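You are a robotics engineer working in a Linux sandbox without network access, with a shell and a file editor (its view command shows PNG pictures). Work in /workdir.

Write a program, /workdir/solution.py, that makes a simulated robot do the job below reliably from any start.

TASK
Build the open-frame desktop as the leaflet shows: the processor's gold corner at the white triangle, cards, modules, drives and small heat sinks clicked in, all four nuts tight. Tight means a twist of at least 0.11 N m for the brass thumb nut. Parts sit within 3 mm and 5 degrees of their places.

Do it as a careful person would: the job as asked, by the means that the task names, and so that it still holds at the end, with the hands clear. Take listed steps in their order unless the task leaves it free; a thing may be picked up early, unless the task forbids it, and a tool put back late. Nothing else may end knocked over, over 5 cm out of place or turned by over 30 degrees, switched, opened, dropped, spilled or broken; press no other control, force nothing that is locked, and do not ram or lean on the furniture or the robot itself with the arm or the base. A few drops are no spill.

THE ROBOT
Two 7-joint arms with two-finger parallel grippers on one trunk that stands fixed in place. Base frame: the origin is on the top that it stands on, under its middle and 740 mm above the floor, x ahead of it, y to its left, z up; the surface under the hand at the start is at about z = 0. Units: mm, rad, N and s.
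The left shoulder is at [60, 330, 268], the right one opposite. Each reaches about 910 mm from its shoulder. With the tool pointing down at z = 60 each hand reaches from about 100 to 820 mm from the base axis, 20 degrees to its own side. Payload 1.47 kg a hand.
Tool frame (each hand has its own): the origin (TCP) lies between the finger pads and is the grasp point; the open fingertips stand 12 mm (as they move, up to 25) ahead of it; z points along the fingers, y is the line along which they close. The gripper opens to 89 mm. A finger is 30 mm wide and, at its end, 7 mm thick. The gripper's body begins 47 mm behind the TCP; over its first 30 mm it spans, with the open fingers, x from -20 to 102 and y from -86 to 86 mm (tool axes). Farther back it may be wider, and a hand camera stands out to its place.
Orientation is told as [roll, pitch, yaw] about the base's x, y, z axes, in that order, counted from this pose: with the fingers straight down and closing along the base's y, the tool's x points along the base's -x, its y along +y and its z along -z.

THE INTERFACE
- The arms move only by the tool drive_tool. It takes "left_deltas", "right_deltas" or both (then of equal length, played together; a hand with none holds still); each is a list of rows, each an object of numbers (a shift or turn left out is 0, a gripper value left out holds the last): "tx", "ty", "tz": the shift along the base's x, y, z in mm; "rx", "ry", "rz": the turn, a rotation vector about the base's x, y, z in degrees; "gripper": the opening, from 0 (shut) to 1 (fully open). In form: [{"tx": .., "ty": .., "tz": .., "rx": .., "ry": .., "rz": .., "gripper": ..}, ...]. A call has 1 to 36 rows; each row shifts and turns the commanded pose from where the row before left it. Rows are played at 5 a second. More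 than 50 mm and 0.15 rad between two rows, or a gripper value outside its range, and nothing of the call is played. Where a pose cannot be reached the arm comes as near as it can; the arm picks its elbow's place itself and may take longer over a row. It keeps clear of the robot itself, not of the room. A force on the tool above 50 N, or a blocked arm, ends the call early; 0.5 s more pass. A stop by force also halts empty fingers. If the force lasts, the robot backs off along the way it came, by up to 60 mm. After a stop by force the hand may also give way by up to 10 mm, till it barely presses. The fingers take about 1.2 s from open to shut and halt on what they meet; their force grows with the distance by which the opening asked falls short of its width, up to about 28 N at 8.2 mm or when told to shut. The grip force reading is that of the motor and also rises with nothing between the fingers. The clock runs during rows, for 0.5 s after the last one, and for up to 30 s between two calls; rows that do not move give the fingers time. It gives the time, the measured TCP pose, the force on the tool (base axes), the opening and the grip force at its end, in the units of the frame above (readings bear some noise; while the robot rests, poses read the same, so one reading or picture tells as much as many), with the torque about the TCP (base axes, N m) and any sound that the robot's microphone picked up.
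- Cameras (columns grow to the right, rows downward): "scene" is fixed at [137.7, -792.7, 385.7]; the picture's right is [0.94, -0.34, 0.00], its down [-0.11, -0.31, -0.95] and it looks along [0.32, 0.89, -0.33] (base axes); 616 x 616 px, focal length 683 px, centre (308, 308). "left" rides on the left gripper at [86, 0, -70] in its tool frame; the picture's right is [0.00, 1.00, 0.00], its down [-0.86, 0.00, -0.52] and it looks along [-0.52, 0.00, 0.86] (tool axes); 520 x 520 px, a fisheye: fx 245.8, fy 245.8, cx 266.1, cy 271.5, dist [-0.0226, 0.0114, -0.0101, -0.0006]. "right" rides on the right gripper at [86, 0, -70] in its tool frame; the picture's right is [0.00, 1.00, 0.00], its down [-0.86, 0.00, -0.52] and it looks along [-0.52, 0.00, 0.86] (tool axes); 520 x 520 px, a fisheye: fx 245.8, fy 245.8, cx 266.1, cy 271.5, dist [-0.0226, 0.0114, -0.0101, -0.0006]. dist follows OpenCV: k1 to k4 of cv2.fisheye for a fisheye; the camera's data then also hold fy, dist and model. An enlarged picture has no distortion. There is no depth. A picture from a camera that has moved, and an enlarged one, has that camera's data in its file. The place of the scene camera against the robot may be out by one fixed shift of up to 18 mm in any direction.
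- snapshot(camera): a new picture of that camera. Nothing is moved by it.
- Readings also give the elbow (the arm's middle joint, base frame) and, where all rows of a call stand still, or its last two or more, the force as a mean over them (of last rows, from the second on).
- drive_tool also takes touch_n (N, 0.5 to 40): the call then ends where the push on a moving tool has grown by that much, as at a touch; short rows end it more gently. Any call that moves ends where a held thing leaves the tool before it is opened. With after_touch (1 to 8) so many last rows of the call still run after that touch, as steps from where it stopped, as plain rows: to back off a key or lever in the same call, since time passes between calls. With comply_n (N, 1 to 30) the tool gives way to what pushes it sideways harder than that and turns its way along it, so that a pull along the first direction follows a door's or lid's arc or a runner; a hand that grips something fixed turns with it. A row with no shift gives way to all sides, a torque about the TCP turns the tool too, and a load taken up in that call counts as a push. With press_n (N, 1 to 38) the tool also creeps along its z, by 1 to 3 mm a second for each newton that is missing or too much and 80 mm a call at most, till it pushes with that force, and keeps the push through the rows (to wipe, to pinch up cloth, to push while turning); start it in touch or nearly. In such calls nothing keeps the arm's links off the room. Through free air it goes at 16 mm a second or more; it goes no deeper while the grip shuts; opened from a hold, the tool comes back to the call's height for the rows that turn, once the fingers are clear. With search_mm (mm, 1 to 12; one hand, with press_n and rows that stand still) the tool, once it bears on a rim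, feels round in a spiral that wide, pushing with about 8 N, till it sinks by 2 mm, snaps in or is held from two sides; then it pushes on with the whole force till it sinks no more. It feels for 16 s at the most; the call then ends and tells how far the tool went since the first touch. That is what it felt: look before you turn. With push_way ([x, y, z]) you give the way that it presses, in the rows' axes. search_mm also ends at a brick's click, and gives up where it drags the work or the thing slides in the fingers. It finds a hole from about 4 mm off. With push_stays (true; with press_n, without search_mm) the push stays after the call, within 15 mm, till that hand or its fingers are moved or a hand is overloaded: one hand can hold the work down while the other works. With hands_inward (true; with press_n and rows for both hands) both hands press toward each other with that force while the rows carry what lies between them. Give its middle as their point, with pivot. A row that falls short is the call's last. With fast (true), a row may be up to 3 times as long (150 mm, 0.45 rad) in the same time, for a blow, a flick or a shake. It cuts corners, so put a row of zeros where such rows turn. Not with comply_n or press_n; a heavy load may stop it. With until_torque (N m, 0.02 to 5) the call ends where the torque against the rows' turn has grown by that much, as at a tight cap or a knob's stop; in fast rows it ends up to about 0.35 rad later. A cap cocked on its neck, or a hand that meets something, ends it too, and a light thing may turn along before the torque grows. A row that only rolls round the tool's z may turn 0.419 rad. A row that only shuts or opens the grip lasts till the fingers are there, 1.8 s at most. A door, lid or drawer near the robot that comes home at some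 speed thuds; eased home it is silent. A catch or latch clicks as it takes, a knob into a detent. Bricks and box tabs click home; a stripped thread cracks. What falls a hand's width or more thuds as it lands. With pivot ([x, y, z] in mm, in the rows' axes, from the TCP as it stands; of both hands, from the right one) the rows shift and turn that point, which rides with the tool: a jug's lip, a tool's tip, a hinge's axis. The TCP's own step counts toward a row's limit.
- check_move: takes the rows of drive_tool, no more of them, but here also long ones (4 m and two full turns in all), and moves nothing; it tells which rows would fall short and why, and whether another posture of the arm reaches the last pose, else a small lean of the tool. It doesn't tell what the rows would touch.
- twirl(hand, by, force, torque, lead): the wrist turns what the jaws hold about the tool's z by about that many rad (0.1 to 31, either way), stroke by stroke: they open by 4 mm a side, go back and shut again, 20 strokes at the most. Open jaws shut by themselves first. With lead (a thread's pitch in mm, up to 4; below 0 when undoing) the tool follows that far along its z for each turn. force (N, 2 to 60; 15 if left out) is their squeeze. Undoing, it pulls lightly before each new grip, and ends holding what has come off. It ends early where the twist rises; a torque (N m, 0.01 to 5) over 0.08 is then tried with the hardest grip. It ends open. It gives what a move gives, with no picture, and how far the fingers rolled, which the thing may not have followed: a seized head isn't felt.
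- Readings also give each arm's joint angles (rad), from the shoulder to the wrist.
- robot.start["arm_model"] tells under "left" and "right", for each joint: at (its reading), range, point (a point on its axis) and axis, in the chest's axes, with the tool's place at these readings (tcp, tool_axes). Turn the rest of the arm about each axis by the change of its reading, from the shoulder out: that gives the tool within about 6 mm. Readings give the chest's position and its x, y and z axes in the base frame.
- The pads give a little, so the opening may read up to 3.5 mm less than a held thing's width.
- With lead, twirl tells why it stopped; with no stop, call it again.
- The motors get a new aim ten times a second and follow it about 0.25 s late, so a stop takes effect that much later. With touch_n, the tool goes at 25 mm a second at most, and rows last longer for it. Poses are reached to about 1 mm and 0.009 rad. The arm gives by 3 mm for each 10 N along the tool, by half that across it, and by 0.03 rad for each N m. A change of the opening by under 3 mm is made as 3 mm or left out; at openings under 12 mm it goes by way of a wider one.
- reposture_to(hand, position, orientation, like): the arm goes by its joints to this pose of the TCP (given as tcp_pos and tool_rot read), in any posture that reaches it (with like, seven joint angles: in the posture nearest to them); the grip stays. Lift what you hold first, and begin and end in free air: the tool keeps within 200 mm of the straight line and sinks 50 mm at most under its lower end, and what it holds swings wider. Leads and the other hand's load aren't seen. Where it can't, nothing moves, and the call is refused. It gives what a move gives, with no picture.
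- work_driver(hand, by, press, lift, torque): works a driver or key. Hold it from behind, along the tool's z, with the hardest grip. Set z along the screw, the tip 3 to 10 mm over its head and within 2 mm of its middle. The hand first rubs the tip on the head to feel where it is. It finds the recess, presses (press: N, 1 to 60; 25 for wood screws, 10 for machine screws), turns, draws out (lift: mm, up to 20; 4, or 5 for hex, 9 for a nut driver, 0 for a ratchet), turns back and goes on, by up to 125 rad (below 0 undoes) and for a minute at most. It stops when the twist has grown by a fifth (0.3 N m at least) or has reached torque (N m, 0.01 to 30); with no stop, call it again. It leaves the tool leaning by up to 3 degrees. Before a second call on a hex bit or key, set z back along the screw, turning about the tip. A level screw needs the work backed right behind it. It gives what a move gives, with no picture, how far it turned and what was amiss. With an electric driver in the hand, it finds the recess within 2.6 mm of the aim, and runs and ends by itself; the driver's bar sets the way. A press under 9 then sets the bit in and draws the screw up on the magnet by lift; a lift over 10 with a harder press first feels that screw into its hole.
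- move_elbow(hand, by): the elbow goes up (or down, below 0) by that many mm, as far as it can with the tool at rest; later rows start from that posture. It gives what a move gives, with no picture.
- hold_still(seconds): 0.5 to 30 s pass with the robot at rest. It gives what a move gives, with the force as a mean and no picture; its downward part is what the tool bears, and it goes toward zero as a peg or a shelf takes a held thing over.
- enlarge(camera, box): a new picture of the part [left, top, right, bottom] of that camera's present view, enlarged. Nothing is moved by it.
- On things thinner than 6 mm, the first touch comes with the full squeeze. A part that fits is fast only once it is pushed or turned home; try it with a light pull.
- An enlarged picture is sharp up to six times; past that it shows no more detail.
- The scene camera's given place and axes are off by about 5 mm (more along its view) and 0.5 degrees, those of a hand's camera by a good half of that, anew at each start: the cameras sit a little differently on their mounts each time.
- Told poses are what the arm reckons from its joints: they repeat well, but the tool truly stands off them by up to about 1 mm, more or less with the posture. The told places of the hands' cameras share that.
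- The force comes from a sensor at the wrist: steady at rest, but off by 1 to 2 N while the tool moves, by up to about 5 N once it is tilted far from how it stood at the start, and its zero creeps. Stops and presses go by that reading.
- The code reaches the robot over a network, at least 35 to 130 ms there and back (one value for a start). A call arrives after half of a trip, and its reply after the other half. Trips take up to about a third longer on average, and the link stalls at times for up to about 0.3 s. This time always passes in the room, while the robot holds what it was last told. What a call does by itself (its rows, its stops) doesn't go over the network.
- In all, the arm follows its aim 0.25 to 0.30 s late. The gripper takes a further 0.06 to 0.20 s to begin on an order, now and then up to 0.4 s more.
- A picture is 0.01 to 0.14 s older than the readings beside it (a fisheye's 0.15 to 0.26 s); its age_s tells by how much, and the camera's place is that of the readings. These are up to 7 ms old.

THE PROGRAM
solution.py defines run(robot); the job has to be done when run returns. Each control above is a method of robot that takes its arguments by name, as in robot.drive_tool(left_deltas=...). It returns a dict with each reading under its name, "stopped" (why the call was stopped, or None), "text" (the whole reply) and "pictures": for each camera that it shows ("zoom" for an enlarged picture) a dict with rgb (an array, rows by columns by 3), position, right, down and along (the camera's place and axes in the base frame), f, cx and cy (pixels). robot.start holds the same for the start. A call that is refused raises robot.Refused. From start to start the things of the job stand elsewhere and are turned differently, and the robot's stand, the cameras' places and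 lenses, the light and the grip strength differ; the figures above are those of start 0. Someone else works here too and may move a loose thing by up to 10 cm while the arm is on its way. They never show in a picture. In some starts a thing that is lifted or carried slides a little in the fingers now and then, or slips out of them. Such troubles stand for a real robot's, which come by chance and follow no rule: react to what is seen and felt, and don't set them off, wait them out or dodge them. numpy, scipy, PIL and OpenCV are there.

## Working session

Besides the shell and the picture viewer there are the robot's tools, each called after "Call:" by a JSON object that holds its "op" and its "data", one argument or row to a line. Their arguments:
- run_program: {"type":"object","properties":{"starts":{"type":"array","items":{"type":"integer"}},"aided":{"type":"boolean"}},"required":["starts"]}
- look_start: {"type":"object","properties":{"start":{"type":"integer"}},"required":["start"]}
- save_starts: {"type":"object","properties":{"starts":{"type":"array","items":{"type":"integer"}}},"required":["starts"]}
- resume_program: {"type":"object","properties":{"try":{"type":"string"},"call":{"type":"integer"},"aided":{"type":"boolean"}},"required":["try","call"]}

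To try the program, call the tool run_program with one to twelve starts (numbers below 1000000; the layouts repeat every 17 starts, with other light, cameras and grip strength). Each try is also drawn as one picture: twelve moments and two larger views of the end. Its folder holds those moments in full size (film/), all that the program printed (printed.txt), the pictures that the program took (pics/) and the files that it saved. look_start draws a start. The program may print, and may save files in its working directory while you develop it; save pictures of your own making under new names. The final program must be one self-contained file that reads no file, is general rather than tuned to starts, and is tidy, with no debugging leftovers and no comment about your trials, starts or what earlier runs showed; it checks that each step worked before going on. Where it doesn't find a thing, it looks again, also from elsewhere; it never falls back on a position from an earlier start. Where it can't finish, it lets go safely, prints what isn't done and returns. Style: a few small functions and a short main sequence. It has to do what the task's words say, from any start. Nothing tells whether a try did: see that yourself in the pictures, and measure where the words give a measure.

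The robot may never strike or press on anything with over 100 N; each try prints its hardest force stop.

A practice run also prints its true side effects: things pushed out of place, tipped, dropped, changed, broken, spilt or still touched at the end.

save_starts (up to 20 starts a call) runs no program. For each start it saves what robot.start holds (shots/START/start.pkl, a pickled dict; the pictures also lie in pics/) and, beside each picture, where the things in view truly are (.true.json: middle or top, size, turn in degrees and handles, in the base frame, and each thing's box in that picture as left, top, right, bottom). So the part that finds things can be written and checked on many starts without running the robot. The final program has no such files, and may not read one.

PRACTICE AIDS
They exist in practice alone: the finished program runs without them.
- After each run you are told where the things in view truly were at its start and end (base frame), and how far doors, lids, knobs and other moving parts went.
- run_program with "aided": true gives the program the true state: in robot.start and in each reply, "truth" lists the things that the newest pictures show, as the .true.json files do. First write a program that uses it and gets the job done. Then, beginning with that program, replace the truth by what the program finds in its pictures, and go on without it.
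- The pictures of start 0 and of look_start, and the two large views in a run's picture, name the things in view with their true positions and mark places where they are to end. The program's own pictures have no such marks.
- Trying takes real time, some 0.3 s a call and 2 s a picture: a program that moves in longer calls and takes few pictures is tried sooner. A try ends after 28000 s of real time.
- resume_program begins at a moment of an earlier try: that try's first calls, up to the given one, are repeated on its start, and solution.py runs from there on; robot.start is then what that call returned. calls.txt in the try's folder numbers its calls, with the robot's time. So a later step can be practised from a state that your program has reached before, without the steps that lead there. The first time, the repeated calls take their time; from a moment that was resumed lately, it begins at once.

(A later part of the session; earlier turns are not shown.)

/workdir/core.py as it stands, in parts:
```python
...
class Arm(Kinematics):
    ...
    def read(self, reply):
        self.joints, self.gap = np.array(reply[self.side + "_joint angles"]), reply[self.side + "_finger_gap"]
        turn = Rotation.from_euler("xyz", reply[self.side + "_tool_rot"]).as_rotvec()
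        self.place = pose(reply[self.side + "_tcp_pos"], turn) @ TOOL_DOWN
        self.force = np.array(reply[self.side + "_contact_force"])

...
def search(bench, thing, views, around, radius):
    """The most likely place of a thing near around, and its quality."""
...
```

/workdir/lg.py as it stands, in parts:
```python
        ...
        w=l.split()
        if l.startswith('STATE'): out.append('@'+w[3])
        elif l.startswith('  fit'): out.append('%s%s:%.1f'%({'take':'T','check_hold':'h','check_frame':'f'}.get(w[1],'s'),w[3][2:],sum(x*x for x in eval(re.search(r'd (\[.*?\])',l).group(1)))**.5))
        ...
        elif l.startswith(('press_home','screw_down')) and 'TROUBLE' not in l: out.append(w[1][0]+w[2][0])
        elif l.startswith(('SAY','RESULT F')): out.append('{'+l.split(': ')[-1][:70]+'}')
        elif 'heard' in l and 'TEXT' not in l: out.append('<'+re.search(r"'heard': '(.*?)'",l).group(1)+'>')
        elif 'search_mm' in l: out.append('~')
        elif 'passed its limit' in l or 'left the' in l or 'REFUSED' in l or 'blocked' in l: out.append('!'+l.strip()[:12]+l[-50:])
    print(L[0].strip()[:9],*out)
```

Call:
{"op": "run_program", "data": {
  "starts": [35,37,38,40,41,42,43,45,50],
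  "aided": true
}}

```text
start 35: the program crashed; ended at 175 s after 96 calls; force stops 0; side effects: none; picture: runs/019_start35/film.png
truly, at the start (base frame, mm): computer frame middle [379.0, 247.0, 40.0], turned -90.0 degrees; processor middle [441.0, -79.0, 20.0], turned -87.0 degrees; processor cooler middle [247.0, -5.0, 13.0], turned 91.0 degrees; cooler fan middle [91.0, -208.0, 8.0], turned 38.0 degrees; network card middle [381.0, 667.0, 8.0], turned 173.0 degrees; graphics card middle [477.0, 550.0, 8.0], turned 98.0 degrees; memory stick middle [345.0, 509.0, 26.0], turned -90.0 degrees; memory stick middle [345.0, 465.0, 26.0], turned -90.0 degrees; teal disk drive middle [534.0, -206.0, 61.0], turned -87.0 degrees; orange disk drive middle [489.0, -209.0, 61.0], turned -87.0 degrees; purple disk drive middle [444.0, -211.0, 61.0], turned -87.0 degrees; power module middle [515.0, -130.0, 29.0], turned -87.0 degrees; flash module middle [517.0, -85.0, 30.0], turned -87.0 degrees; coin cell middle [513.0, -40.0, 18.0], turned -87.0 degrees; chipset heat sink middle [285.0, -138.0, 7.0], turned -155.0 degrees; regulator heat sink middle [234.0, -248.0, 8.0], turned 177.0 degrees
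truly, at the end (base frame, mm): computer frame middle [379.0, 247.0, 40.0], turned -90.0 degrees; processor middle [441.0, -79.0, 20.0], turned -87.0 degrees; processor cooler middle [247.0, -5.0, 13.0], turned 91.0 degrees; cooler fan middle [91.0, -208.0, 8.0], turned 38.0 degrees; network card middle [381.0, 667.0, 8.0], turned 173.0 degrees; graphics card middle [477.0, 550.0, 8.0], turned 98.0 degrees; memory stick middle [345.0, 509.0, 26.0], turned -90.0 degrees; memory stick middle [345.0, 465.0, 26.0], turned -90.0 degrees; teal disk drive middle [534.0, -206.0, 61.0], turned -87.0 degrees; orange disk drive middle [489.0, -209.0, 61.0], turned -87.0 degrees; purple disk drive middle [444.0, -211.0, 61.0], turned -87.0 degrees; power module middle [515.0, -130.0, 29.0], turned -87.0 degrees; flash module middle [517.0, -85.0, 30.0], turned -87.0 degrees; coin cell middle [513.0, -40.0, 18.0], turned -87.0 degrees; chipset heat sink middle [285.0, -138.0, 7.0], turned -155.0 degrees; regulator heat sink middle [234.0, -248.0, 8.0], turned 177.0 degrees
Traceback (most recent call last):
  File "solution.py", line 1834, in run
    _run(devlog.Spy(robot))
    ~~~~^^^^^^^^^^^^^^^^^^^
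  File "solution.py", line 1809, in run
    survey(bench)
    ~~~~~~^^^^^^^
  File "/workdir/devlog.py", line 101, in survey
    def survey(bench): s0(bench); save_state(bench,'survey'); log('walls',bench.back,bench.left)
                       ~~^^^^^^^
  File "solution.py", line 1447, in survey
    find_parts(bench, views)
    ~~~~~~~~~~^^^^^^^^^^^^^^
  File "/workdir/devlog.py", line 102, in find_parts
    def find_parts(bench,views): save_views(views,'views.pkl'); f0(bench,views)
                                                                ~~^^^^^^^^^^^^^
  File "solution.py", line 1425, in find_parts
    doubtful[part] = best_of([doubtful[part], search(bench, part, views, *WHOLE_TABLE)])
                                              ~~~~~~^^^^^^^^^^^^^^^^^^^^^^^^^^^^^^^^^^
  File "/workdir/devlog.py", line 59, in g
    try: out=f(*a,**k)
             ~^^^^^^^^
  File "solution.py", line 1342, in search
    return (search_strayed if thing.strayed else search_part)(bench, thing, views, around, radius)
           ~~~~~~~~~~~~~~~~~~~~~~~~~~~~~~~~~~~~~~~~~~~~~~~~~~^^^^^^^^^^^^^^^^^^^^^^^^^^^^^^^^^^^^^
  File "/workdir/devlog.py", line 68, in search_strayed
    save_state(bench,'s%d'%N[0]); out=s0(bench,part,views,around,radius)
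                                      ~~^^^^^^^^^^^^^^^^^^^^^^^^^^^^^^^^
  File "solution.py", line 1372, in search_strayed
    finds.append(hunt.fitted(part.place, [5, 5, 5, 0.1, 0.1, 0.1]))
                 ~~~~~~~~~~~^^^^^^^^^^^^^^^^^^^^^^^^^^^^^^^^^^^^^^
  File "solution.py", line 626, in fitted
    views = showing(self.views, placed(place, self.shape.middle))
                                ~~~~~~^^^^^^^^^^^^^^^^^^^^^^^^^^
  File "solution.py", line 61, in placed
    return turned(poses, points) + (poses[..., None, :3, 3] if np.ndim(points) > 1 else poses[..., :3, 3])
           ~~~~~~^^^^^^^^^^^^^^^
  File "solution.py", line 57, in turned
    return vectors @ np.swapaxes(poses[..., :3, :3], -1, -2)
                                 ~~~~~^^^^^^^^^^^^^
TypeError: 'NoneType' object is not subscriptable

start 37: the program ran to its end; ended at 5249 s after 2178 calls; force stops 0; side effects: none; picture: runs/019_start37/film.png
truly, at the start (base frame, mm): computer frame middle [380.0, 85.0, 40.0], turned -89.0 degrees; processor middle [448.0, -238.0, 20.0], turned -78.0 degrees; processor cooler middle [298.0, -209.0, 13.0], turned 8.0 degrees; cooler fan middle [112.0, 38.0, 8.0], turned -106.0 degrees; network card middle [439.0, 491.0, 12.0], turned 1.0 degrees; graphics card middle [343.0, 407.0, 44.0], turned -90.0 degrees; memory stick middle [345.0, 359.0, 26.0], turned -90.0 degrees; memory stick middle [345.0, 315.0, 26.0], turned -90.0 degrees; teal disk drive middle [558.0, -350.0, 61.0], turned -78.0 degrees; orange disk drive middle [513.0, -360.0, 61.0], turned -78.0 degrees; purple disk drive middle [469.0, -369.0, 61.0], turned -78.0 degrees; power module middle [527.0, -278.0, 29.0], turned -78.0 degrees; flash module middle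 [523.0, -233.0, 30.0], turned -78.0 degrees; coin cell middle [513.0, -189.0, 18.0], turned -78.0 degrees; chipset heat sink middle [179.0, -300.0, 7.0], turned -160.0 degrees; regulator heat sink middle [349.0, -314.0, 8.0], turned -82.0 degrees
truly, at the end (base frame, mm): computer frame middle [369.0, 95.0, 40.0], turned -85.0 degrees; processor middle [394.0, 100.0, 28.0], turned -85.0 degrees; processor cooler middle [394.0, 99.0, 44.0], turned 95.0 degrees; cooler fan middle [393.0, 100.0, 64.0], turned -85.0 degrees; network card middle [416.0, 255.0, 60.0], turned -85.0 degrees; graphics card middle [402.0, 210.0, 60.0], turned -85.0 degrees; memory stick middle [388.0, 163.0, 42.0], turned 95.0 degrees; memory stick middle [399.0, 37.0, 42.0], turned -85.0 degrees; teal disk drive middle [395.0, -35.0, 71.0], turned 95.0 degrees; orange disk drive middle [350.0, -38.0, 71.0], turned -85.0 degrees; purple disk drive middle [440.0, -31.0, 71.0], turned 95.0 degrees; power module middle [286.0, 32.0, 45.0], turned -85.0 degrees; flash module middle [274.0, 165.0, 46.0], turned 95.0 degrees; coin cell middle [509.0, -181.0, 18.0], turned -78.0 degrees; chipset heat sink middle [281.0, 91.0, 29.0], turned -176.0 degrees; regulator heat sink middle [448.0, 104.0, 33.0], turned -85.0 degrees
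FAILED thumb nut
FAILED thumb nut
FAILED thumb nut
FAILED coin cell

start 38: the program crashed; ended at 152 s after 88 calls; force stops 0; side effects: none; picture: runs/019_start38/film.png
truly, at the start (base frame, mm): computer frame middle [386.0, 118.0, 40.0], turned -91.0 degrees; processor middle [417.0, -183.0, 20.0], turned -94.0 degrees; processor cooler middle [136.0, 41.0, 13.0], turned -175.0 degrees; cooler fan middle [172.0, -99.0, 8.0], turned 141.0 degrees; network card middle [299.0, 528.0, 8.0], turned -73.0 degrees; graphics card middle [515.0, 454.0, 8.0], turned -86.0 degrees; memory stick middle [339.0, 385.0, 26.0], turned -87.0 degrees; memory stick middle [341.0, 341.0, 26.0], turned -87.0 degrees; teal disk drive middle [492.0, -321.0, 61.0], turned -94.0 degrees; orange disk drive middle [447.0, -317.0, 61.0], turned -94.0 degrees; purple disk drive middle [402.0, -314.0, 61.0], turned -94.0 degrees; power module middle [483.0, -243.0, 29.0], turned -94.0 degrees; flash module middle [491.0, -199.0, 30.0], turned -94.0 degrees; coin cell middle [494.0, -154.0, 18.0], turned -94.0 degrees; chipset heat sink middle [143.0, -206.0, 7.0], turned -128.0 degrees; regulator heat sink middle [217.0, -319.0, 11.0], turned -101.0 degrees
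truly, at the end (base frame, mm): computer frame middle [386.0, 118.0, 40.0], turned -91.0 degrees; processor middle [417.0, -183.0, 20.0], turned -94.0 degrees; processor cooler middle [136.0, 41.0, 13.0], turned -175.0 degrees; cooler fan middle [172.0, -99.0, 8.0], turned 141.0 degrees; network card middle [299.0, 528.0, 8.0], turned -73.0 degrees; graphics card middle [515.0, 454.0, 8.0], turned -86.0 degrees; memory stick middle [339.0, 385.0, 26.0], turned -87.0 degrees; memory stick middle [341.0, 341.0, 26.0], turned -87.0 degrees; teal disk drive middle [492.0, -321.0, 61.0], turned -94.0 degrees; orange disk drive middle [447.0, -317.0, 61.0], turned -94.0 degrees; purple disk drive middle [402.0, -314.0, 61.0], turned -94.0 degrees; power module middle [483.0, -243.0, 29.0], turned -94.0 degrees; flash module middle [491.0, -199.0, 30.0], turned -94.0 degrees; coin cell middle [494.0, -154.0, 18.0], turned -94.0 degrees; chipset heat sink middle [143.0, -206.0, 7.0], turned -128.0 degrees; regulator heat sink middle [217.0, -319.0, 11.0], turned -101.0 degrees
Traceback (most recent call last):
  File "solution.py", line 1834, in run
    _run(devlog.Spy(robot))
    ~~~~^^^^^^^^^^^^^^^^^^^
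  File "solution.py", line 1809, in run
    survey(bench)
    ~~~~~~^^^^^^^
  File "/workdir/devlog.py", line 101, in survey
    def survey(bench): s0(bench); save_state(bench,'survey'); log('walls',bench.back,bench.left)
                       ~~^^^^^^^
  File "solution.py", line 1447, in survey
    find_parts(bench, views)
    ~~~~~~~~~~^^^^^^^^^^^^^^
  File "/workdir/devlog.py", line 102, in find_parts
    def find_parts(bench,views): save_views(views,'views.pkl'); f0(bench,views)
                                                                ~~^^^^^^^^^^^^^
  File "solution.py", line 1425, in find_parts
    doubtful[part] = best_of([doubtful[part], search(bench, part, views, *WHOLE_TABLE)])
                                              ~~~~~~^^^^^^^^^^^^^^^^^^^^^^^^^^^^^^^^^^
  File "/workdir/devlog.py", line 59, in g
    try: out=f(*a,**k)
             ~^^^^^^^^
  File "solution.py", line 1342, in search
    return (search_strayed if thing.strayed else search_part)(bench, thing, views, around, radius)
           ~~~~~~~~~~~~~~~~~~~~~~~~~~~~~~~~~~~~~~~~~~~~~~~~~~^^^^^^^^^^^^^^^^^^^^^^^^^^^^^^^^^^^^^
  File "/workdir/devlog.py", line 68, in search_strayed
    save_state(bench,'s%d'%N[0]); out=s0(bench,part,views,around,radius)
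                                      ~~^^^^^^^^^^^^^^^^^^^^^^^^^^^^^^^^
  File "solution.py", line 1372, in search_strayed
    finds.append(hunt.fitted(part.place, [5, 5, 5, 0.1, 0.1, 0.1]))
                 ~~~~~~~~~~~^^^^^^^^^^^^^^^^^^^^^^^^^^^^^^^^^^^^^^
  File "solution.py", line 626, in fitted
    views = showing(self.views, placed(place, self.shape.middle))
                                ~~~~~~^^^^^^^^^^^^^^^^^^^^^^^^^^
  File "solution.py", line 61, in placed
    return turned(poses, points) + (poses[..., None, :3, 3] if np.ndim(points) > 1 else poses[..., :3, 3])
           ~~~~~~^^^^^^^^^^^^^^^
  File "solution.py", line 57, in turned
    return vectors @ np.swapaxes(poses[..., :3, :3], -1, -2)
                                 ~~~~~^^^^^^^^^^^^^
TypeError: 'NoneType' object is not subscriptable

start 40: the program ran to its end; ended at 4391 s after 1723 calls; force stops 0; side effects: none; picture: runs/019_start40/film.png
truly, at the start (base frame, mm): computer frame middle [366.0, 136.0, 40.0], turned -89.0 degrees; processor middle [448.0, -164.0, 20.0], turned -97.0 degrees; processor cooler middle [268.0, -330.0, 13.0], turned -59.0 degrees; cooler fan middle [332.0, -161.0, 8.0], turned 46.0 degrees; network card middle [353.0, 560.0, 11.0], turned 98.0 degrees; graphics card middle [388.0, 491.0, 27.0], turned 134.0 degrees; memory stick middle [345.0, 409.0, 26.0], turned -90.0 degrees; memory stick middle [345.0, 365.0, 26.0], turned -90.0 degrees; teal disk drive middle [518.0, -305.0, 61.0], turned -97.0 degrees; orange disk drive middle [473.0, -300.0, 61.0], turned -97.0 degrees; purple disk drive middle [428.0, -295.0, 61.0], turned -97.0 degrees; power module middle [512.0, -227.0, 29.0], turned -97.0 degrees; flash module middle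 [522.0, -183.0, 30.0], turned -97.0 degrees; coin cell middle [526.0, -138.0, 18.0], turned -97.0 degrees; chipset heat sink middle [146.0, -203.0, 7.0], turned -136.0 degrees; regulator heat sink middle [342.0, -321.0, 8.0], turned 102.0 degrees
truly, at the end (base frame, mm): computer frame middle [362.0, 140.0, 40.0], turned -89.0 degrees; processor middle [387.0, 143.0, 28.0], turned -89.0 degrees; processor cooler middle [387.0, 144.0, 43.0], turned -89.0 degrees; cooler fan middle [388.0, 143.0, 64.0], turned 91.0 degrees; network card middle [420.0, 297.0, 60.0], turned -89.0 degrees; graphics card middle [403.0, 253.0, 60.0], turned -89.0 degrees; memory stick middle [386.0, 206.0, 42.0], turned -89.0 degrees; memory stick middle [389.0, 80.0, 42.0], turned -88.0 degrees; teal disk drive middle [380.0, 9.0, 71.0], turned 91.0 degrees; orange disk drive middle [335.0, 8.0, 71.0], turned -89.0 degrees; purple disk drive middle [425.0, 10.0, 71.0], turned -89.0 degrees; power module middle [275.0, 82.0, 45.0], turned -88.0 degrees; flash module middle [272.0, 216.0, 46.0], turned -89.0 degrees; coin cell middle [270.0, 279.0, 34.0], turned -88.0 degrees; chipset heat sink middle [274.0, 142.0, 29.0], turned -179.0 degrees; regulator heat sink middle [442.0, 145.0, 33.0], turned 91.0 degrees
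FAILED thumb nut
FAILED coin cell

start 41: the program ran to its end; ended at 4406 s after 1669 calls; force stops 0; side effects: none; picture: runs/019_start41/film.png
truly, at the start (base frame, mm): computer frame middle [328.0, 122.0, 40.0], turned -86.0 degrees; processor middle [365.0, -185.0, 20.0], turned -82.0 degrees; processor cooler middle [268.0, -265.0, 13.0], turned -93.0 degrees; cooler fan middle [48.0, -107.0, 8.0], turned 56.0 degrees; network card middle [267.0, 553.0, 12.0], turned 70.0 degrees; graphics card middle [406.0, 443.0, 11.0], turned -25.0 degrees; memory stick middle [295.0, 409.0, 26.0], turned -90.0 degrees; memory stick middle [295.0, 365.0, 26.0], turned -90.0 degrees; teal disk drive middle [467.0, -303.0, 61.0], turned -82.0 degrees; orange disk drive middle [423.0, -310.0, 61.0], turned -82.0 degrees; purple disk drive middle [378.0, -316.0, 61.0], turned -82.0 degrees; power module middle [550.0, -180.0, 7.0], turned 15.0 degrees; flash module middle [441.0, -184.0, 30.0], turned -82.0 degrees; coin cell middle [433.0, -140.0, 18.0], turned -82.0 degrees; chipset heat sink middle [122.0, -262.0, 7.0], turned -95.0 degrees; regulator heat sink middle [240.0, -344.0, 8.0], turned 104.0 degrees
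truly, at the end (base frame, mm): computer frame middle [327.0, 122.0, 40.0], turned -86.0 degrees; processor middle [352.0, 127.0, 28.0], turned -87.0 degrees; processor cooler middle [353.0, 126.0, 43.0], turned -86.0 degrees; cooler fan middle [352.0, 126.0, 64.0], turned -176.0 degrees; network card middle [379.0, 282.0, 60.0], turned -86.0 degrees; graphics card middle [364.0, 237.0, 60.0], turned -86.0 degrees; memory stick middle [348.0, 190.0, 42.0], turned -86.0 degrees; memory stick middle [356.0, 64.0, 42.0], turned -86.0 degrees; teal disk drive middle [351.0, -8.0, 71.0], turned 94.0 degrees; orange disk drive middle [306.0, -11.0, 71.0], turned -86.0 degrees; purple disk drive middle [349.0, -301.0, 9.0], turned -26.0 degrees; power module middle [243.0, 60.0, 45.0], turned -86.0 degrees; flash module middle [235.0, 194.0, 46.0], turned -86.0 degrees; coin cell middle [231.0, 258.0, 34.0], turned -86.0 degrees; chipset heat sink middle [122.0, -262.0, 7.0], turned -95.0 degrees; regulator heat sink middle [407.0, 130.0, 33.0], turned -86.0 degrees
FAILED processor
FAILED chipset heat sink
FAILED thumb nut
FAILED purple disk drive

start 42: the program ran to its end; ended at 8236 s after 3071 calls; force stops 0; side effects: none; picture: runs/019_start42/film.png
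truly, at the start (base frame, mm): computer frame middle [376.0, 218.0, 40.0], turned -93.0 degrees; processor middle [505.0, -57.0, 20.0], turned -101.0 degrees; processor cooler middle [129.0, -163.0, 13.0], turned -44.0 degrees; cooler fan middle [136.0, 76.0, 8.0], turned 162.0 degrees; network card middle [138.0, 582.0, 13.0], turned 118.0 degrees; graphics card middle [239.0, 561.0, 44.0], turned -62.0 degrees; memory stick middle [262.0, 520.0, 26.0], turned -62.0 degrees; memory stick middle [283.0, 481.0, 26.0], turned -62.0 degrees; teal disk drive middle [563.0, -203.0, 61.0], turned -101.0 degrees; orange disk drive middle [519.0, -194.0, 61.0], turned -101.0 degrees; purple disk drive middle [474.0, -186.0, 61.0], turned -101.0 degrees; power module middle [563.0, -125.0, 29.0], turned -101.0 degrees; flash module middle [577.0, -82.0, 30.0], turned -101.0 degrees; coin cell middle [584.0, -37.0, 18.0], turned -101.0 degrees; chipset heat sink middle [397.0, -201.0, 7.0], turned 23.0 degrees; regulator heat sink middle [268.0, -181.0, 8.0], turned 108.0 degrees
truly, at the end (base frame, mm): computer frame middle [367.0, 209.0, 40.0], turned -95.0 degrees; processor middle [477.0, 82.0, 14.0], turned -101.0 degrees; processor cooler middle [393.0, 209.0, 42.0], turned -95.0 degrees; cooler fan middle [392.0, 210.0, 62.0], turned 174.0 degrees; network card middle [119.0, 571.0, 12.0], turned 166.0 degrees; graphics card middle [421.0, 316.0, 60.0], turned -95.0 degrees; memory stick middle [410.0, 271.0, 44.0], turned -95.0 degrees; memory stick middle [403.0, 145.0, 44.0], turned -95.0 degrees; teal disk drive middle [370.0, 77.0, 71.0], turned -95.0 degrees; orange disk drive middle [326.0, 81.0, 71.0], turned -95.0 degrees; purple disk drive middle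 [415.0, 73.0, 71.0], turned -95.0 degrees; power module middle [274.0, 161.0, 45.0], turned -95.0 degrees; flash module middle [287.0, 295.0, 46.0], turned -95.0 degrees; coin cell middle [291.0, 373.0, 23.0], turned -178.0 degrees; chipset heat sink middle [280.0, 221.0, 29.0], turned 85.0 degrees; regulator heat sink middle [448.0, 205.0, 34.0], turned -95.0 degrees
FAILED processor
FAILED regulator heat sink
FAILED thumb nut
FAILED thumb nut
FAILED memory stick
FAILED memory stick
FAILED coin cell
FAILED network card

start 43: the program ran to its end; ended at 5316 s after 2120 calls; force stops 0; side effects: none; picture: runs/019_start43/film.png
truly, at the start (base frame, mm): computer frame middle [329.0, 121.0, 40.0], turned -83.0 degrees; processor middle [430.0, -145.0, 20.0], turned -90.0 degrees; processor cooler middle [114.0, -135.0, 13.0], turned 9.0 degrees; cooler fan middle [239.0, -125.0, 8.0], turned -82.0 degrees; network card middle [386.0, 515.0, 19.0], turned -55.0 degrees; graphics card middle [383.0, 450.0, 44.0], turned -88.0 degrees; memory stick middle [387.0, 402.0, 26.0], turned -87.0 degrees; memory stick middle [389.0, 359.0, 26.0], turned -87.0 degrees; teal disk drive middle [515.0, -277.0, 61.0], turned -90.0 degrees; orange disk drive middle [470.0, -277.0, 61.0], turned -90.0 degrees; purple disk drive middle [425.0, -277.0, 61.0], turned -90.0 degrees; power module middle [589.0, -184.0, 7.0], turned 4.0 degrees; flash module middle [505.0, -155.0, 30.0], turned -90.0 degrees; coin cell middle [504.0, -110.0, 18.0], turned -90.0 degrees; chipset heat sink middle [251.0, -304.0, 7.0], turned -73.0 degrees; regulator heat sink middle [316.0, -333.0, 8.0], turned 78.0 degrees
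truly, at the end (base frame, mm): computer frame middle [335.0, 109.0, 40.0], turned -83.0 degrees; processor middle [360.0, 115.0, 28.0], turned -83.0 degrees; processor cooler middle [360.0, 115.0, 43.0], turned 96.0 degrees; cooler fan middle [360.0, 114.0, 64.0], turned 6.0 degrees; network card middle [429.0, 499.0, 13.0], turned -104.0 degrees; graphics card middle [366.0, 225.0, 60.0], turned -83.0 degrees; memory stick middle [367.0, 52.0, 42.0], turned -83.0 degrees; memory stick middle [353.0, 177.0, 42.0], turned -83.0 degrees; teal disk drive middle [365.0, -20.0, 71.0], turned -83.0 degrees; orange disk drive middle [321.0, -25.0, 71.0], turned -83.0 degrees; purple disk drive middle [410.0, -14.0, 71.0], turned 97.0 degrees; power module middle [254.0, 44.0, 45.0], turned 97.0 degrees; flash module middle [239.0, 176.0, 46.0], turned -83.0 degrees; coin cell middle [504.0, -110.0, 18.0], turned -90.0 degrees; chipset heat sink middle [247.0, 103.0, 29.0], turned 7.0 degrees; regulator heat sink middle [414.0, 121.0, 33.0], turned 97.0 degrees
FAILED thumb nut
FAILED thumb nut
FAILED coin cell
FAILED network card

start 45: the program ran to its end; ended at 4379 s after 1744 calls; force stops 1, the hardest at 53 N; side effects: none; picture: runs/019_start45/film.png
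truly, at the start (base frame, mm): computer frame middle [304.0, 192.0, 40.0], turned -87.0 degrees; processor middle [462.0, -116.0, 20.0], turned -111.0 degrees; processor cooler middle [96.0, -193.0, 13.0], turned 101.0 degrees; cooler fan middle [288.0, -96.0, 8.0], turned -54.0 degrees; network card middle [354.0, 571.0, 13.0], turned 22.0 degrees; graphics card middle [261.0, 520.0, 44.0], turned -95.0 degrees; memory stick middle [258.0, 472.0, 26.0], turned -95.0 degrees; memory stick middle [254.0, 429.0, 26.0], turned -95.0 degrees; teal disk drive middle [495.0, -270.0, 61.0], turned -111.0 degrees; orange disk drive middle [453.0, -254.0, 61.0], turned -111.0 degrees; purple disk drive middle [411.0, -238.0, 61.0], turned -111.0 degrees; power module middle [508.0, -192.0, 29.0], turned -111.0 degrees; flash module middle [529.0, -152.0, 30.0], turned -111.0 degrees; coin cell middle [544.0, -110.0, 18.0], turned -111.0 degrees; chipset heat sink middle [136.0, -268.0, 7.0], turned -62.0 degrees; regulator heat sink middle [323.0, -267.0, 11.0], turned -71.0 degrees
truly, at the end (base frame, mm): computer frame middle [304.0, 192.0, 40.0], turned -87.0 degrees; processor middle [329.0, 196.0, 28.0], turned -87.0 degrees; processor cooler middle [329.0, 196.0, 44.0], turned 92.0 degrees; cooler fan middle [329.0, 196.0, 64.0], turned 2.0 degrees; network card middle [358.0, 351.0, 60.0], turned -87.0 degrees; graphics card middle [342.0, 306.0, 60.0], turned -87.0 degrees; memory stick middle [328.0, 136.0, 32.0], turned 93.0 degrees; memory stick middle [326.0, 259.0, 42.0], turned -87.0 degrees; teal disk drive middle [409.0, -180.0, 6.0], turned -101.0 degrees; orange disk drive middle [280.0, 60.0, 71.0], turned -88.0 degrees; purple disk drive middle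 [370.0, 64.0, 71.0], turned -87.0 degrees; power module middle [218.0, 132.0, 45.0], turned -87.0 degrees; flash module middle [212.0, 266.0, 46.0], turned -88.0 degrees; coin cell middle [478.0, -59.0, 18.0], turned -161.0 degrees; chipset heat sink middle [216.0, 192.0, 29.0], turned -87.0 degrees; regulator heat sink middle [384.0, 199.0, 33.0], turned 93.0 degrees
FAILED thumb nut
FAILED memory stick
FAILED coin cell
FAILED teal disk drive

start 50: the program ran to its end; ended at 4353 s after 1841 calls; force stops 0; side effects: none; picture: runs/019_start50/film.png
truly, at the start (base frame, mm): computer frame middle [386.0, 144.0, 40.0], turned -90.0 degrees; processor middle [445.0, -160.0, 20.0], turned -92.0 degrees; processor cooler middle [313.0, -99.0, 13.0], turned 176.0 degrees; cooler fan middle [317.0, -205.0, 8.0], turned -65.0 degrees; network card middle [362.0, 547.0, 8.0], turned -57.0 degrees; graphics card middle [526.0, 479.0, 8.0], turned -117.0 degrees; memory stick middle [345.0, 409.0, 26.0], turned -90.0 degrees; memory stick middle [345.0, 365.0, 26.0], turned -90.0 degrees; teal disk drive middle [525.0, -295.0, 61.0], turned -92.0 degrees; orange disk drive middle [480.0, -293.0, 61.0], turned -92.0 degrees; purple disk drive middle [435.0, -291.0, 61.0], turned -92.0 degrees; power module middle [513.0, -217.0, 29.0], turned -92.0 degrees; flash module middle [520.0, -173.0, 30.0], turned -92.0 degrees; coin cell middle [520.0, -128.0, 18.0], turned -92.0 degrees; chipset heat sink middle [213.0, -175.0, 7.0], turned -137.0 degrees; regulator heat sink middle [272.0, -341.0, 8.0], turned 124.0 degrees
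truly, at the end (base frame, mm): computer frame middle [387.0, 144.0, 40.0], turned -90.0 degrees; processor middle [412.0, 147.0, 28.0], turned -90.0 degrees; processor cooler middle [412.0, 146.0, 43.0], turned -90.0 degrees; cooler fan middle [411.0, 147.0, 64.0], turned 0.0 degrees; network card middle [376.0, 549.0, 6.0], turned 5.0 degrees; graphics card middle [430.0, 256.0, 60.0], turned -90.0 degrees; memory stick middle [412.0, 84.0, 42.0], turned -90.0 degrees; memory stick middle [412.0, 210.0, 42.0], turned -90.0 degrees; teal disk drive middle [402.0, 13.0, 71.0], turned 90.0 degrees; orange disk drive middle [357.0, 13.0, 71.0], turned -90.0 degrees; purple disk drive middle [447.0, 13.0, 71.0], turned 90.0 degrees; power module middle [299.0, 88.0, 45.0], turned 90.0 degrees; flash module middle [299.0, 222.0, 46.0], turned -90.0 degrees; coin cell middle [520.0, -138.0, 15.0], turned 88.0 degrees; chipset heat sink middle [299.0, 148.0, 29.0], turned -90.0 degrees; regulator heat sink middle [428.0, 13.0, 27.0], turned -90.0 degrees
FAILED regulator heat sink
FAILED thumb nut
FAILED coin cell
FAILED network card
```

```bash
cd /workdir && python3 - <<'EOF'
s=open('lg.py').read()
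s=s.replace("        elif 'search_mm' in l","        elif l.startswith('INJECT'): out.append('**'+w[1]+'**')\n        elif l.startswith('GAVE'): out.append('GAVEUP')\n        elif 'pivot' in l: out.append('%')\n        elif 'search_mm' in l")
s=s.replace("if l.startswith('STATE'): out.append('@'+w[3])","if l.startswith('STATE'): out.append('@'+w[3]) if w[1][0]!='s' else None")
s=s.replace("""+'q'+re.search(r' q\\d(\\S+)',l).group(1))""","""+'q'+re.search(r' q\\d(\\S+)',l).group(1)+(lambda m:'e%.0f'%sum(x*x for x in eval(m.group(1)))**.5 if m else '')(re.search(r'err (\\[.*?\\])',l)))""")
s=s.replace("""'{'+l.split(': ')[-1][:70]+'}'""","""'{'+re.sub(r'the | of the fingers|'+L[0].split(None,1)[1],'',l.split(': ')[-1]).strip()[:40]+'}'""")
s=s.replace("out.append('!'+l.strip()[:12]+l[-50:])","out.append('!R' if 'REFUSED' in l else '!'+l.strip()[:12]+l[-50:])")
open('lg.py','w').write(s)
EOF
python3 lg.py 019_start37 -b; python3 lg.py 019_start40 -b
```

```text
## 019_start37
0 process @89 S22q.45e1 R[30.6] T.52:1.2 **lift** {slipped out} S130q.51e0 S22q.61e0 R[30.6] T.53:0.3 h.37:0.7 <thud> !TEXT heard: e tool; the commanded pose is now the measured one {slipped out} S294q.70e171 S22q.49e161 {no grip gets  into its place} S130q.46e156 S22q.53e151 L[37.5,30.6] T.02:1.8 {is no longer where it was} S130q.65e148 S22q.60e146 {no grip gets  into its place} S130q.70e136 S22q.55e111 {no grip gets  into its place} S130q.43e2 S22q.56e2 R[30.6,37.5,30.6] T.49:1.0 h.36:0.7 h.42:7.0 h.40:0.2 h.39:0.4 T.44:3.3 h.38:0.3 !R !R h.34:0.5 T.33:2.1 h.36:0.6 h.29:1.2 f.28:0.4 h.29:0.2 f.24:0.3 z7.6 z0.9 z0.7 s.37:1.0
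1 chipset @320 S22q.66e1 L[34.0] T.61:1.0 **lift** {slipped out} S130q.42e1 S22q.54e1 L[34.0] T.61:1.1 h.57:0.6 h.50:0.2 f.52:0.9 h.40:0.5 f.35:0.2 z5.5 z1.7 ~ z-0.5 z-0.2 <snap> z-2.1
6 thumb n @576 S22q.88 L[17.6] T.64:0.6 h.58:1.4 h.24:0.4 f.31:1.9 h.23:0.3 f.30:0.1 z12.0 z5.7 z5.5 SF {is not home} S130q.71 S22q.85 L[17.6] T.58:0.7 {sticks} S130q.76 S22q.81 L[17.6] T.54:0.7 {sticks} S130q.73 S22q.66 L[17.6] T.56:0.6 {sticks} S130q.71 S22q.80 L[17.6] T.57:0.6 {sticks} S130q.72 S22q.79 L[17.6] T.54:0.7 {sticks} S130q.68 S22q.77 L[17.6] T.52:0.7 {sticks} {RESULT False}
7 thumb n @802 S22q.71 L[17.6] T.60:0.5 h.62:0.8 h.24:0.7 f.03:0.8 h.21:0.6 f.04:0.3 z12.0 z2.2 z2.3 SF {is not home} S130q.58 S22q.35 R[17.6,17.6] T.18:0.6 {fingers missed} S130q.59 S22q.54 R[17.6,17.6] T.14:2.0 {fingers missed} S130q.56 S22q.39 R[17.6,17.6] T.21:0.7 {fingers missed} S130q.53 S22q.35 R[17.6,17.6] T.18:1.6 {fingers missed} S130q.54 S22q.48 R[17.6,17.6] T.13:0.8 {fingers missed} S130q.55 S22q.36 R[17.6,17.6] T.23:0.6 {fingers missed} {RESULT False}
8 thumb n @1038 S22q.87 L[17.6] T.65:0.4 h.61:0.4 !1060 t2762 rtool; the commanded pose is now the measured one'} {slipped out} S261q.69 S22q.65 L[11.0,17.6] T.60:1.9 h.42:1.1 h.61:3.9 T.85:2.0 {fingers missed} h.63:1.0 h.59:1.4 T.41:2.2 {fingers missed} S130q.57 S22q.64 L[17.6,17.6] T.65:0.8 h.59:0.9 h.18:0.5 T.35:0.7 {fingers missed} !R S130q.60 S22q.68 L[11.0,17.6] T.57:1.0 h.47:0.8 !R h.50:0.4 T.96:1.2 {fingers missed} !R S130q.64 S22q.66 L[17.6,17.6] T.63:0.6 {fingers missed} S130q.64 S22q.66 R[17.6,17.6] T.52:0.8 h.57:0.8 !R !R h.48:0.8 T.60:1.0 {fingers missed} {RESULT False}
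12 flash  @1458 S22q.41e1 R[22.8] T.77:0.2 **low** h.53:13.4 <thud> !TEXT heard: e tool; the commanded pose is now the measured one {slipped out} S302q.67e7 S22q.52e0 R[22.8] T.58:1.6 h.31:0.4 !R h.36:1.2 T.66:0.6 h.77:1.2 !R h.42:1.0 f.57:1.1 h.51:0.3 f.55:0.1 z7.1 z-1.6 <snap> z-3.5
13 coin c @1556 S22q.43e1 L[3.2] T.82:1.0 **lift** {slipped out} S130q.62e134 S22q.53e157 {no grip gets  into its place} S130q.47e155 S22q.61e141 {no grip gets  into its place} S130q.64e308 S22q.70e201 {no grip gets  into its place} S600q.71e177 S22q.59e167 {no grip gets  into its place} S130q.63e169 S22q.57e177 {no grip gets  into its place} S130q.66e177 S22q.66e170 {no grip gets  into its place} {RESULT False}
14 networ @1725 S22q.59e6 L[22.5,10.6] T.57:0.6 h.54:0.2 h.44:1.1 T.60:0.6 h.43:0.7 **hover** {slipped out} S130q.40e5 S22q.55e5 R[52.0,1.6] T.34:1.2 h.53:1.0 h.19:0.3 T.55:0.8 h.48:1.0 h.45:0.8 f.51:0.4 h.47:0.2 f.47:0.6 z8.4 z0.2 z-0.2 <snap> PT
15 graphi @1851 S22q.72e6 L[15.4] T.75:0.3 h.64:0.6 **carry** {slipped out} S130q.36e12 S22q.49e6 L[15.4] T.72:0.9 {sticks} S130q.57e204 S22q.20e215 S200q.34e16 S22q.41e15 L[15.4] T.44:9.6 {is no longer where it was} S130q.43e9 S22q.46e9 L[15.4] T.50:7.1 {is no longer where it was} S130q.45e10 S22q.59e6 L[15.4] T.68:0.3 h.68:0.9 h.58:1.3 f.28:1.1 h.62:0.6 f.19:0.2 z9.6 z3.8 ~ z-0.3 z-0.5 <snap> PT
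16 orange @2027 S22q.26e7 R[11.6] T.49:4.3 h.34:2.2 **carry** {slipped out} S130q.57e1 S22q.59e1 R[11.6] T.45:1.2 h.34:0.5 h.23:0.2 f.49:1.5 h.25:2.3 f.47:0.2 z23.5 z20.6 ~ z2.8 <snap> z1.3
## 019_start40
1 chipset @130 S22q.74e0 L[34.0] T.66:1.1 {fingers missed} S22q.03e11 S150q.59e1 S22q.70e1 R[34.0] T.50:0.1 h.48:0.9 h.41:0.5 f.42:1.4 h.35:0.2 f.33:0.1 z7.2 z-0.2 z-0.6 <snap> PT
5 thumb n @373 S22q.87 R[17.6,17.6,17.6] T.61:0.8 h.46:0.4 !R h.58:0.6 T.46:0.6 h.48:0.6 !R !R h.47:0.6 T.56:1.4 {fingers missed} h.45:1.2 h.50:0.4 T.67:1.2 h.57:0.3 h.53:0.4 f.35:1.9 h.56:0.6 f.35:0.7 z11.9 z4.7 z1.5 ST
8 thumb n @564 S22q.87 L[17.6] T.61:0.6 h.62:0.6 h.22:0.7 f.29:0.6 h.20:0.2 f.32:0.4 z11.1 z2.9 z2.8 !604 t1606 dr 2.29, -1.35, 1.64, -3.07] E [284.0, 524.0, 297.0] !606 t1686 dr, 2.3, -1.29, 1.53, -3.07] E [275.0, 527.0, 328.0] !608 t1714 dr 2.29, -1.29, 1.56, -3.07] E [277.0, 526.0, 323.0] !610 t1718 dr, 2.28, -1.3, 1.57, -3.07] E [279.0, 525.0, 319.0] !612 t1721 dr 2.29, -1.31, 1.59, -3.07] E [279.0, 525.0, 317.0] !614 t1724 dr, 2.26, -1.31, 1.6, -3.05] E [289.0, 515.0, 315.0] SF {is not home} S130q.74 S22q.76 L[17.6] T.57:0.5 {sticks} S130q.72 S22q.77 L[17.6] T.58:0.6 {sticks} S130q.67 S22q.42 L[11.0,17.6] T.09:4.1 {is no longer where it was} S130q.49 S22q.31 R[17.6,17.6] T.17:0.9 {fingers missed} S130q.54 S22q.36 R[17.6,17.6,17.6] T.11:1.2 <pop> <snap> {fingers missed} S130q.54 S22q.41 {no grip gets  into its place} {RESULT False}
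10 memory @816 S22q.61e1 L[6.6] T.60:0.5 h.53:0.6 **hover** {slipped out} S130q.38e1 S22q.47e1 L[6.6] T.50:0.4 h.45:2.4 h.44:1.2 f.42:0.9 h.36:0.8 f.26:0.2 z5.2 z-5.2 <snap> z-6.4
11 power  @885 S22q.27e1 R[52.0] T.37:0.1 **low** !903 t2478 drld thing left the tool; the commanded pose is no'} {slipped out} S130q.31e1 S22q.53e1 R[52.0] T.36:0.6 h.29:1.0 h.29:0.3 f.43:1.8 h.27:0.4 f.37:0.4 z9.3 z4.7 ~ z2.1 % z1.0 <snap> z-1.1
12 flash  @958 S22q.45e1 L[6.2] T.53:0.9 **lift** {slipped out} S130q.31e11 S22q.51e1 R[22.8] T.69:0.4 h.33:0.9 h.26:0.4 f.29:0.7 h.24:0.5 f.30:0.1 z6.7 z2.1 ~ z-0.2 z-0.1 <snap> z-1.1
13 coin c @1031 S22q.40e1 R[3.2] T.63:0.4 h.24:1.9 **hover** {slipped out} S130q.54e47 S22q.26e46 {no grip gets  into its place} S130q.63e96 S22q.61e103 L[3.2] T.78:1.5 {fingers missed} S130q.80e151 S22q.61e149 L[3.2] T.92:0.5 {fingers missed} S130q.65e172 S22q.42e179 {no grip gets  into its place} S130q.66e136 S22q.43e140 {no grip gets  into its place} S130q.53e154 S22q.45e152 R[3.2] T.94:1.2 {fingers missed} {RESULT False}
15 graphi @1193 S22q.17e105 S150q.47e5 S22q.49e5 L[62.0,15.4] T.55:0.2 h.53:0.7 **carry** <thud> {slipped out} S294q.61e261 S22q.20e225 S364q.73e170 S22q.26e109 L[15.4] T.26:11.0 {is no longer where it was} S130q.53e5 S22q.53e5 L[62.0,15.4] T.52:0.3 h.54:0.5 !R !R h.57:0.8 T.45:1.4 h.54:1.0 h.54:0.9 f.31:0.9 h.53:0.1 f.22:0.2 z9.2 z-0.8 z-1.0 <snap> PT
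14 networ @1360 S22q.55e5 L[22.5,10.6] T.50:0.4 h.54:0.2 **carry** {slipped out} S392q.65e180 S22q.18e191 S462q.70e181 S22q.16e186 S600q.39e5 S22q.44e5 R[24.0,1.6] T.28:0.9 h.25:0.5 h.33:0.7 T.59:1.0 h.63:1.4 h.40:0.4 f.52:0.8 h.36:0.2 f.50:0.1 z8.7 z-0.5 z-1.2 <snap> PT
16 orange @1544 S22q.43e1 R[11.6] T.34:1.0 h.29:2.8 **carry** {slipped out} S136q.55e2 S22q.66e2 R[69.6] T.36:0.4 {sticks} S130q.57e2 S22q.64e2 R[69.6] T.36:0.5 h.40:0.6 h.40:0.3 f.43:1.3 h.35:0.3 f.30:0.4 z23.1 z19.2 ~ z-1.8 <snap> z-3.2
```

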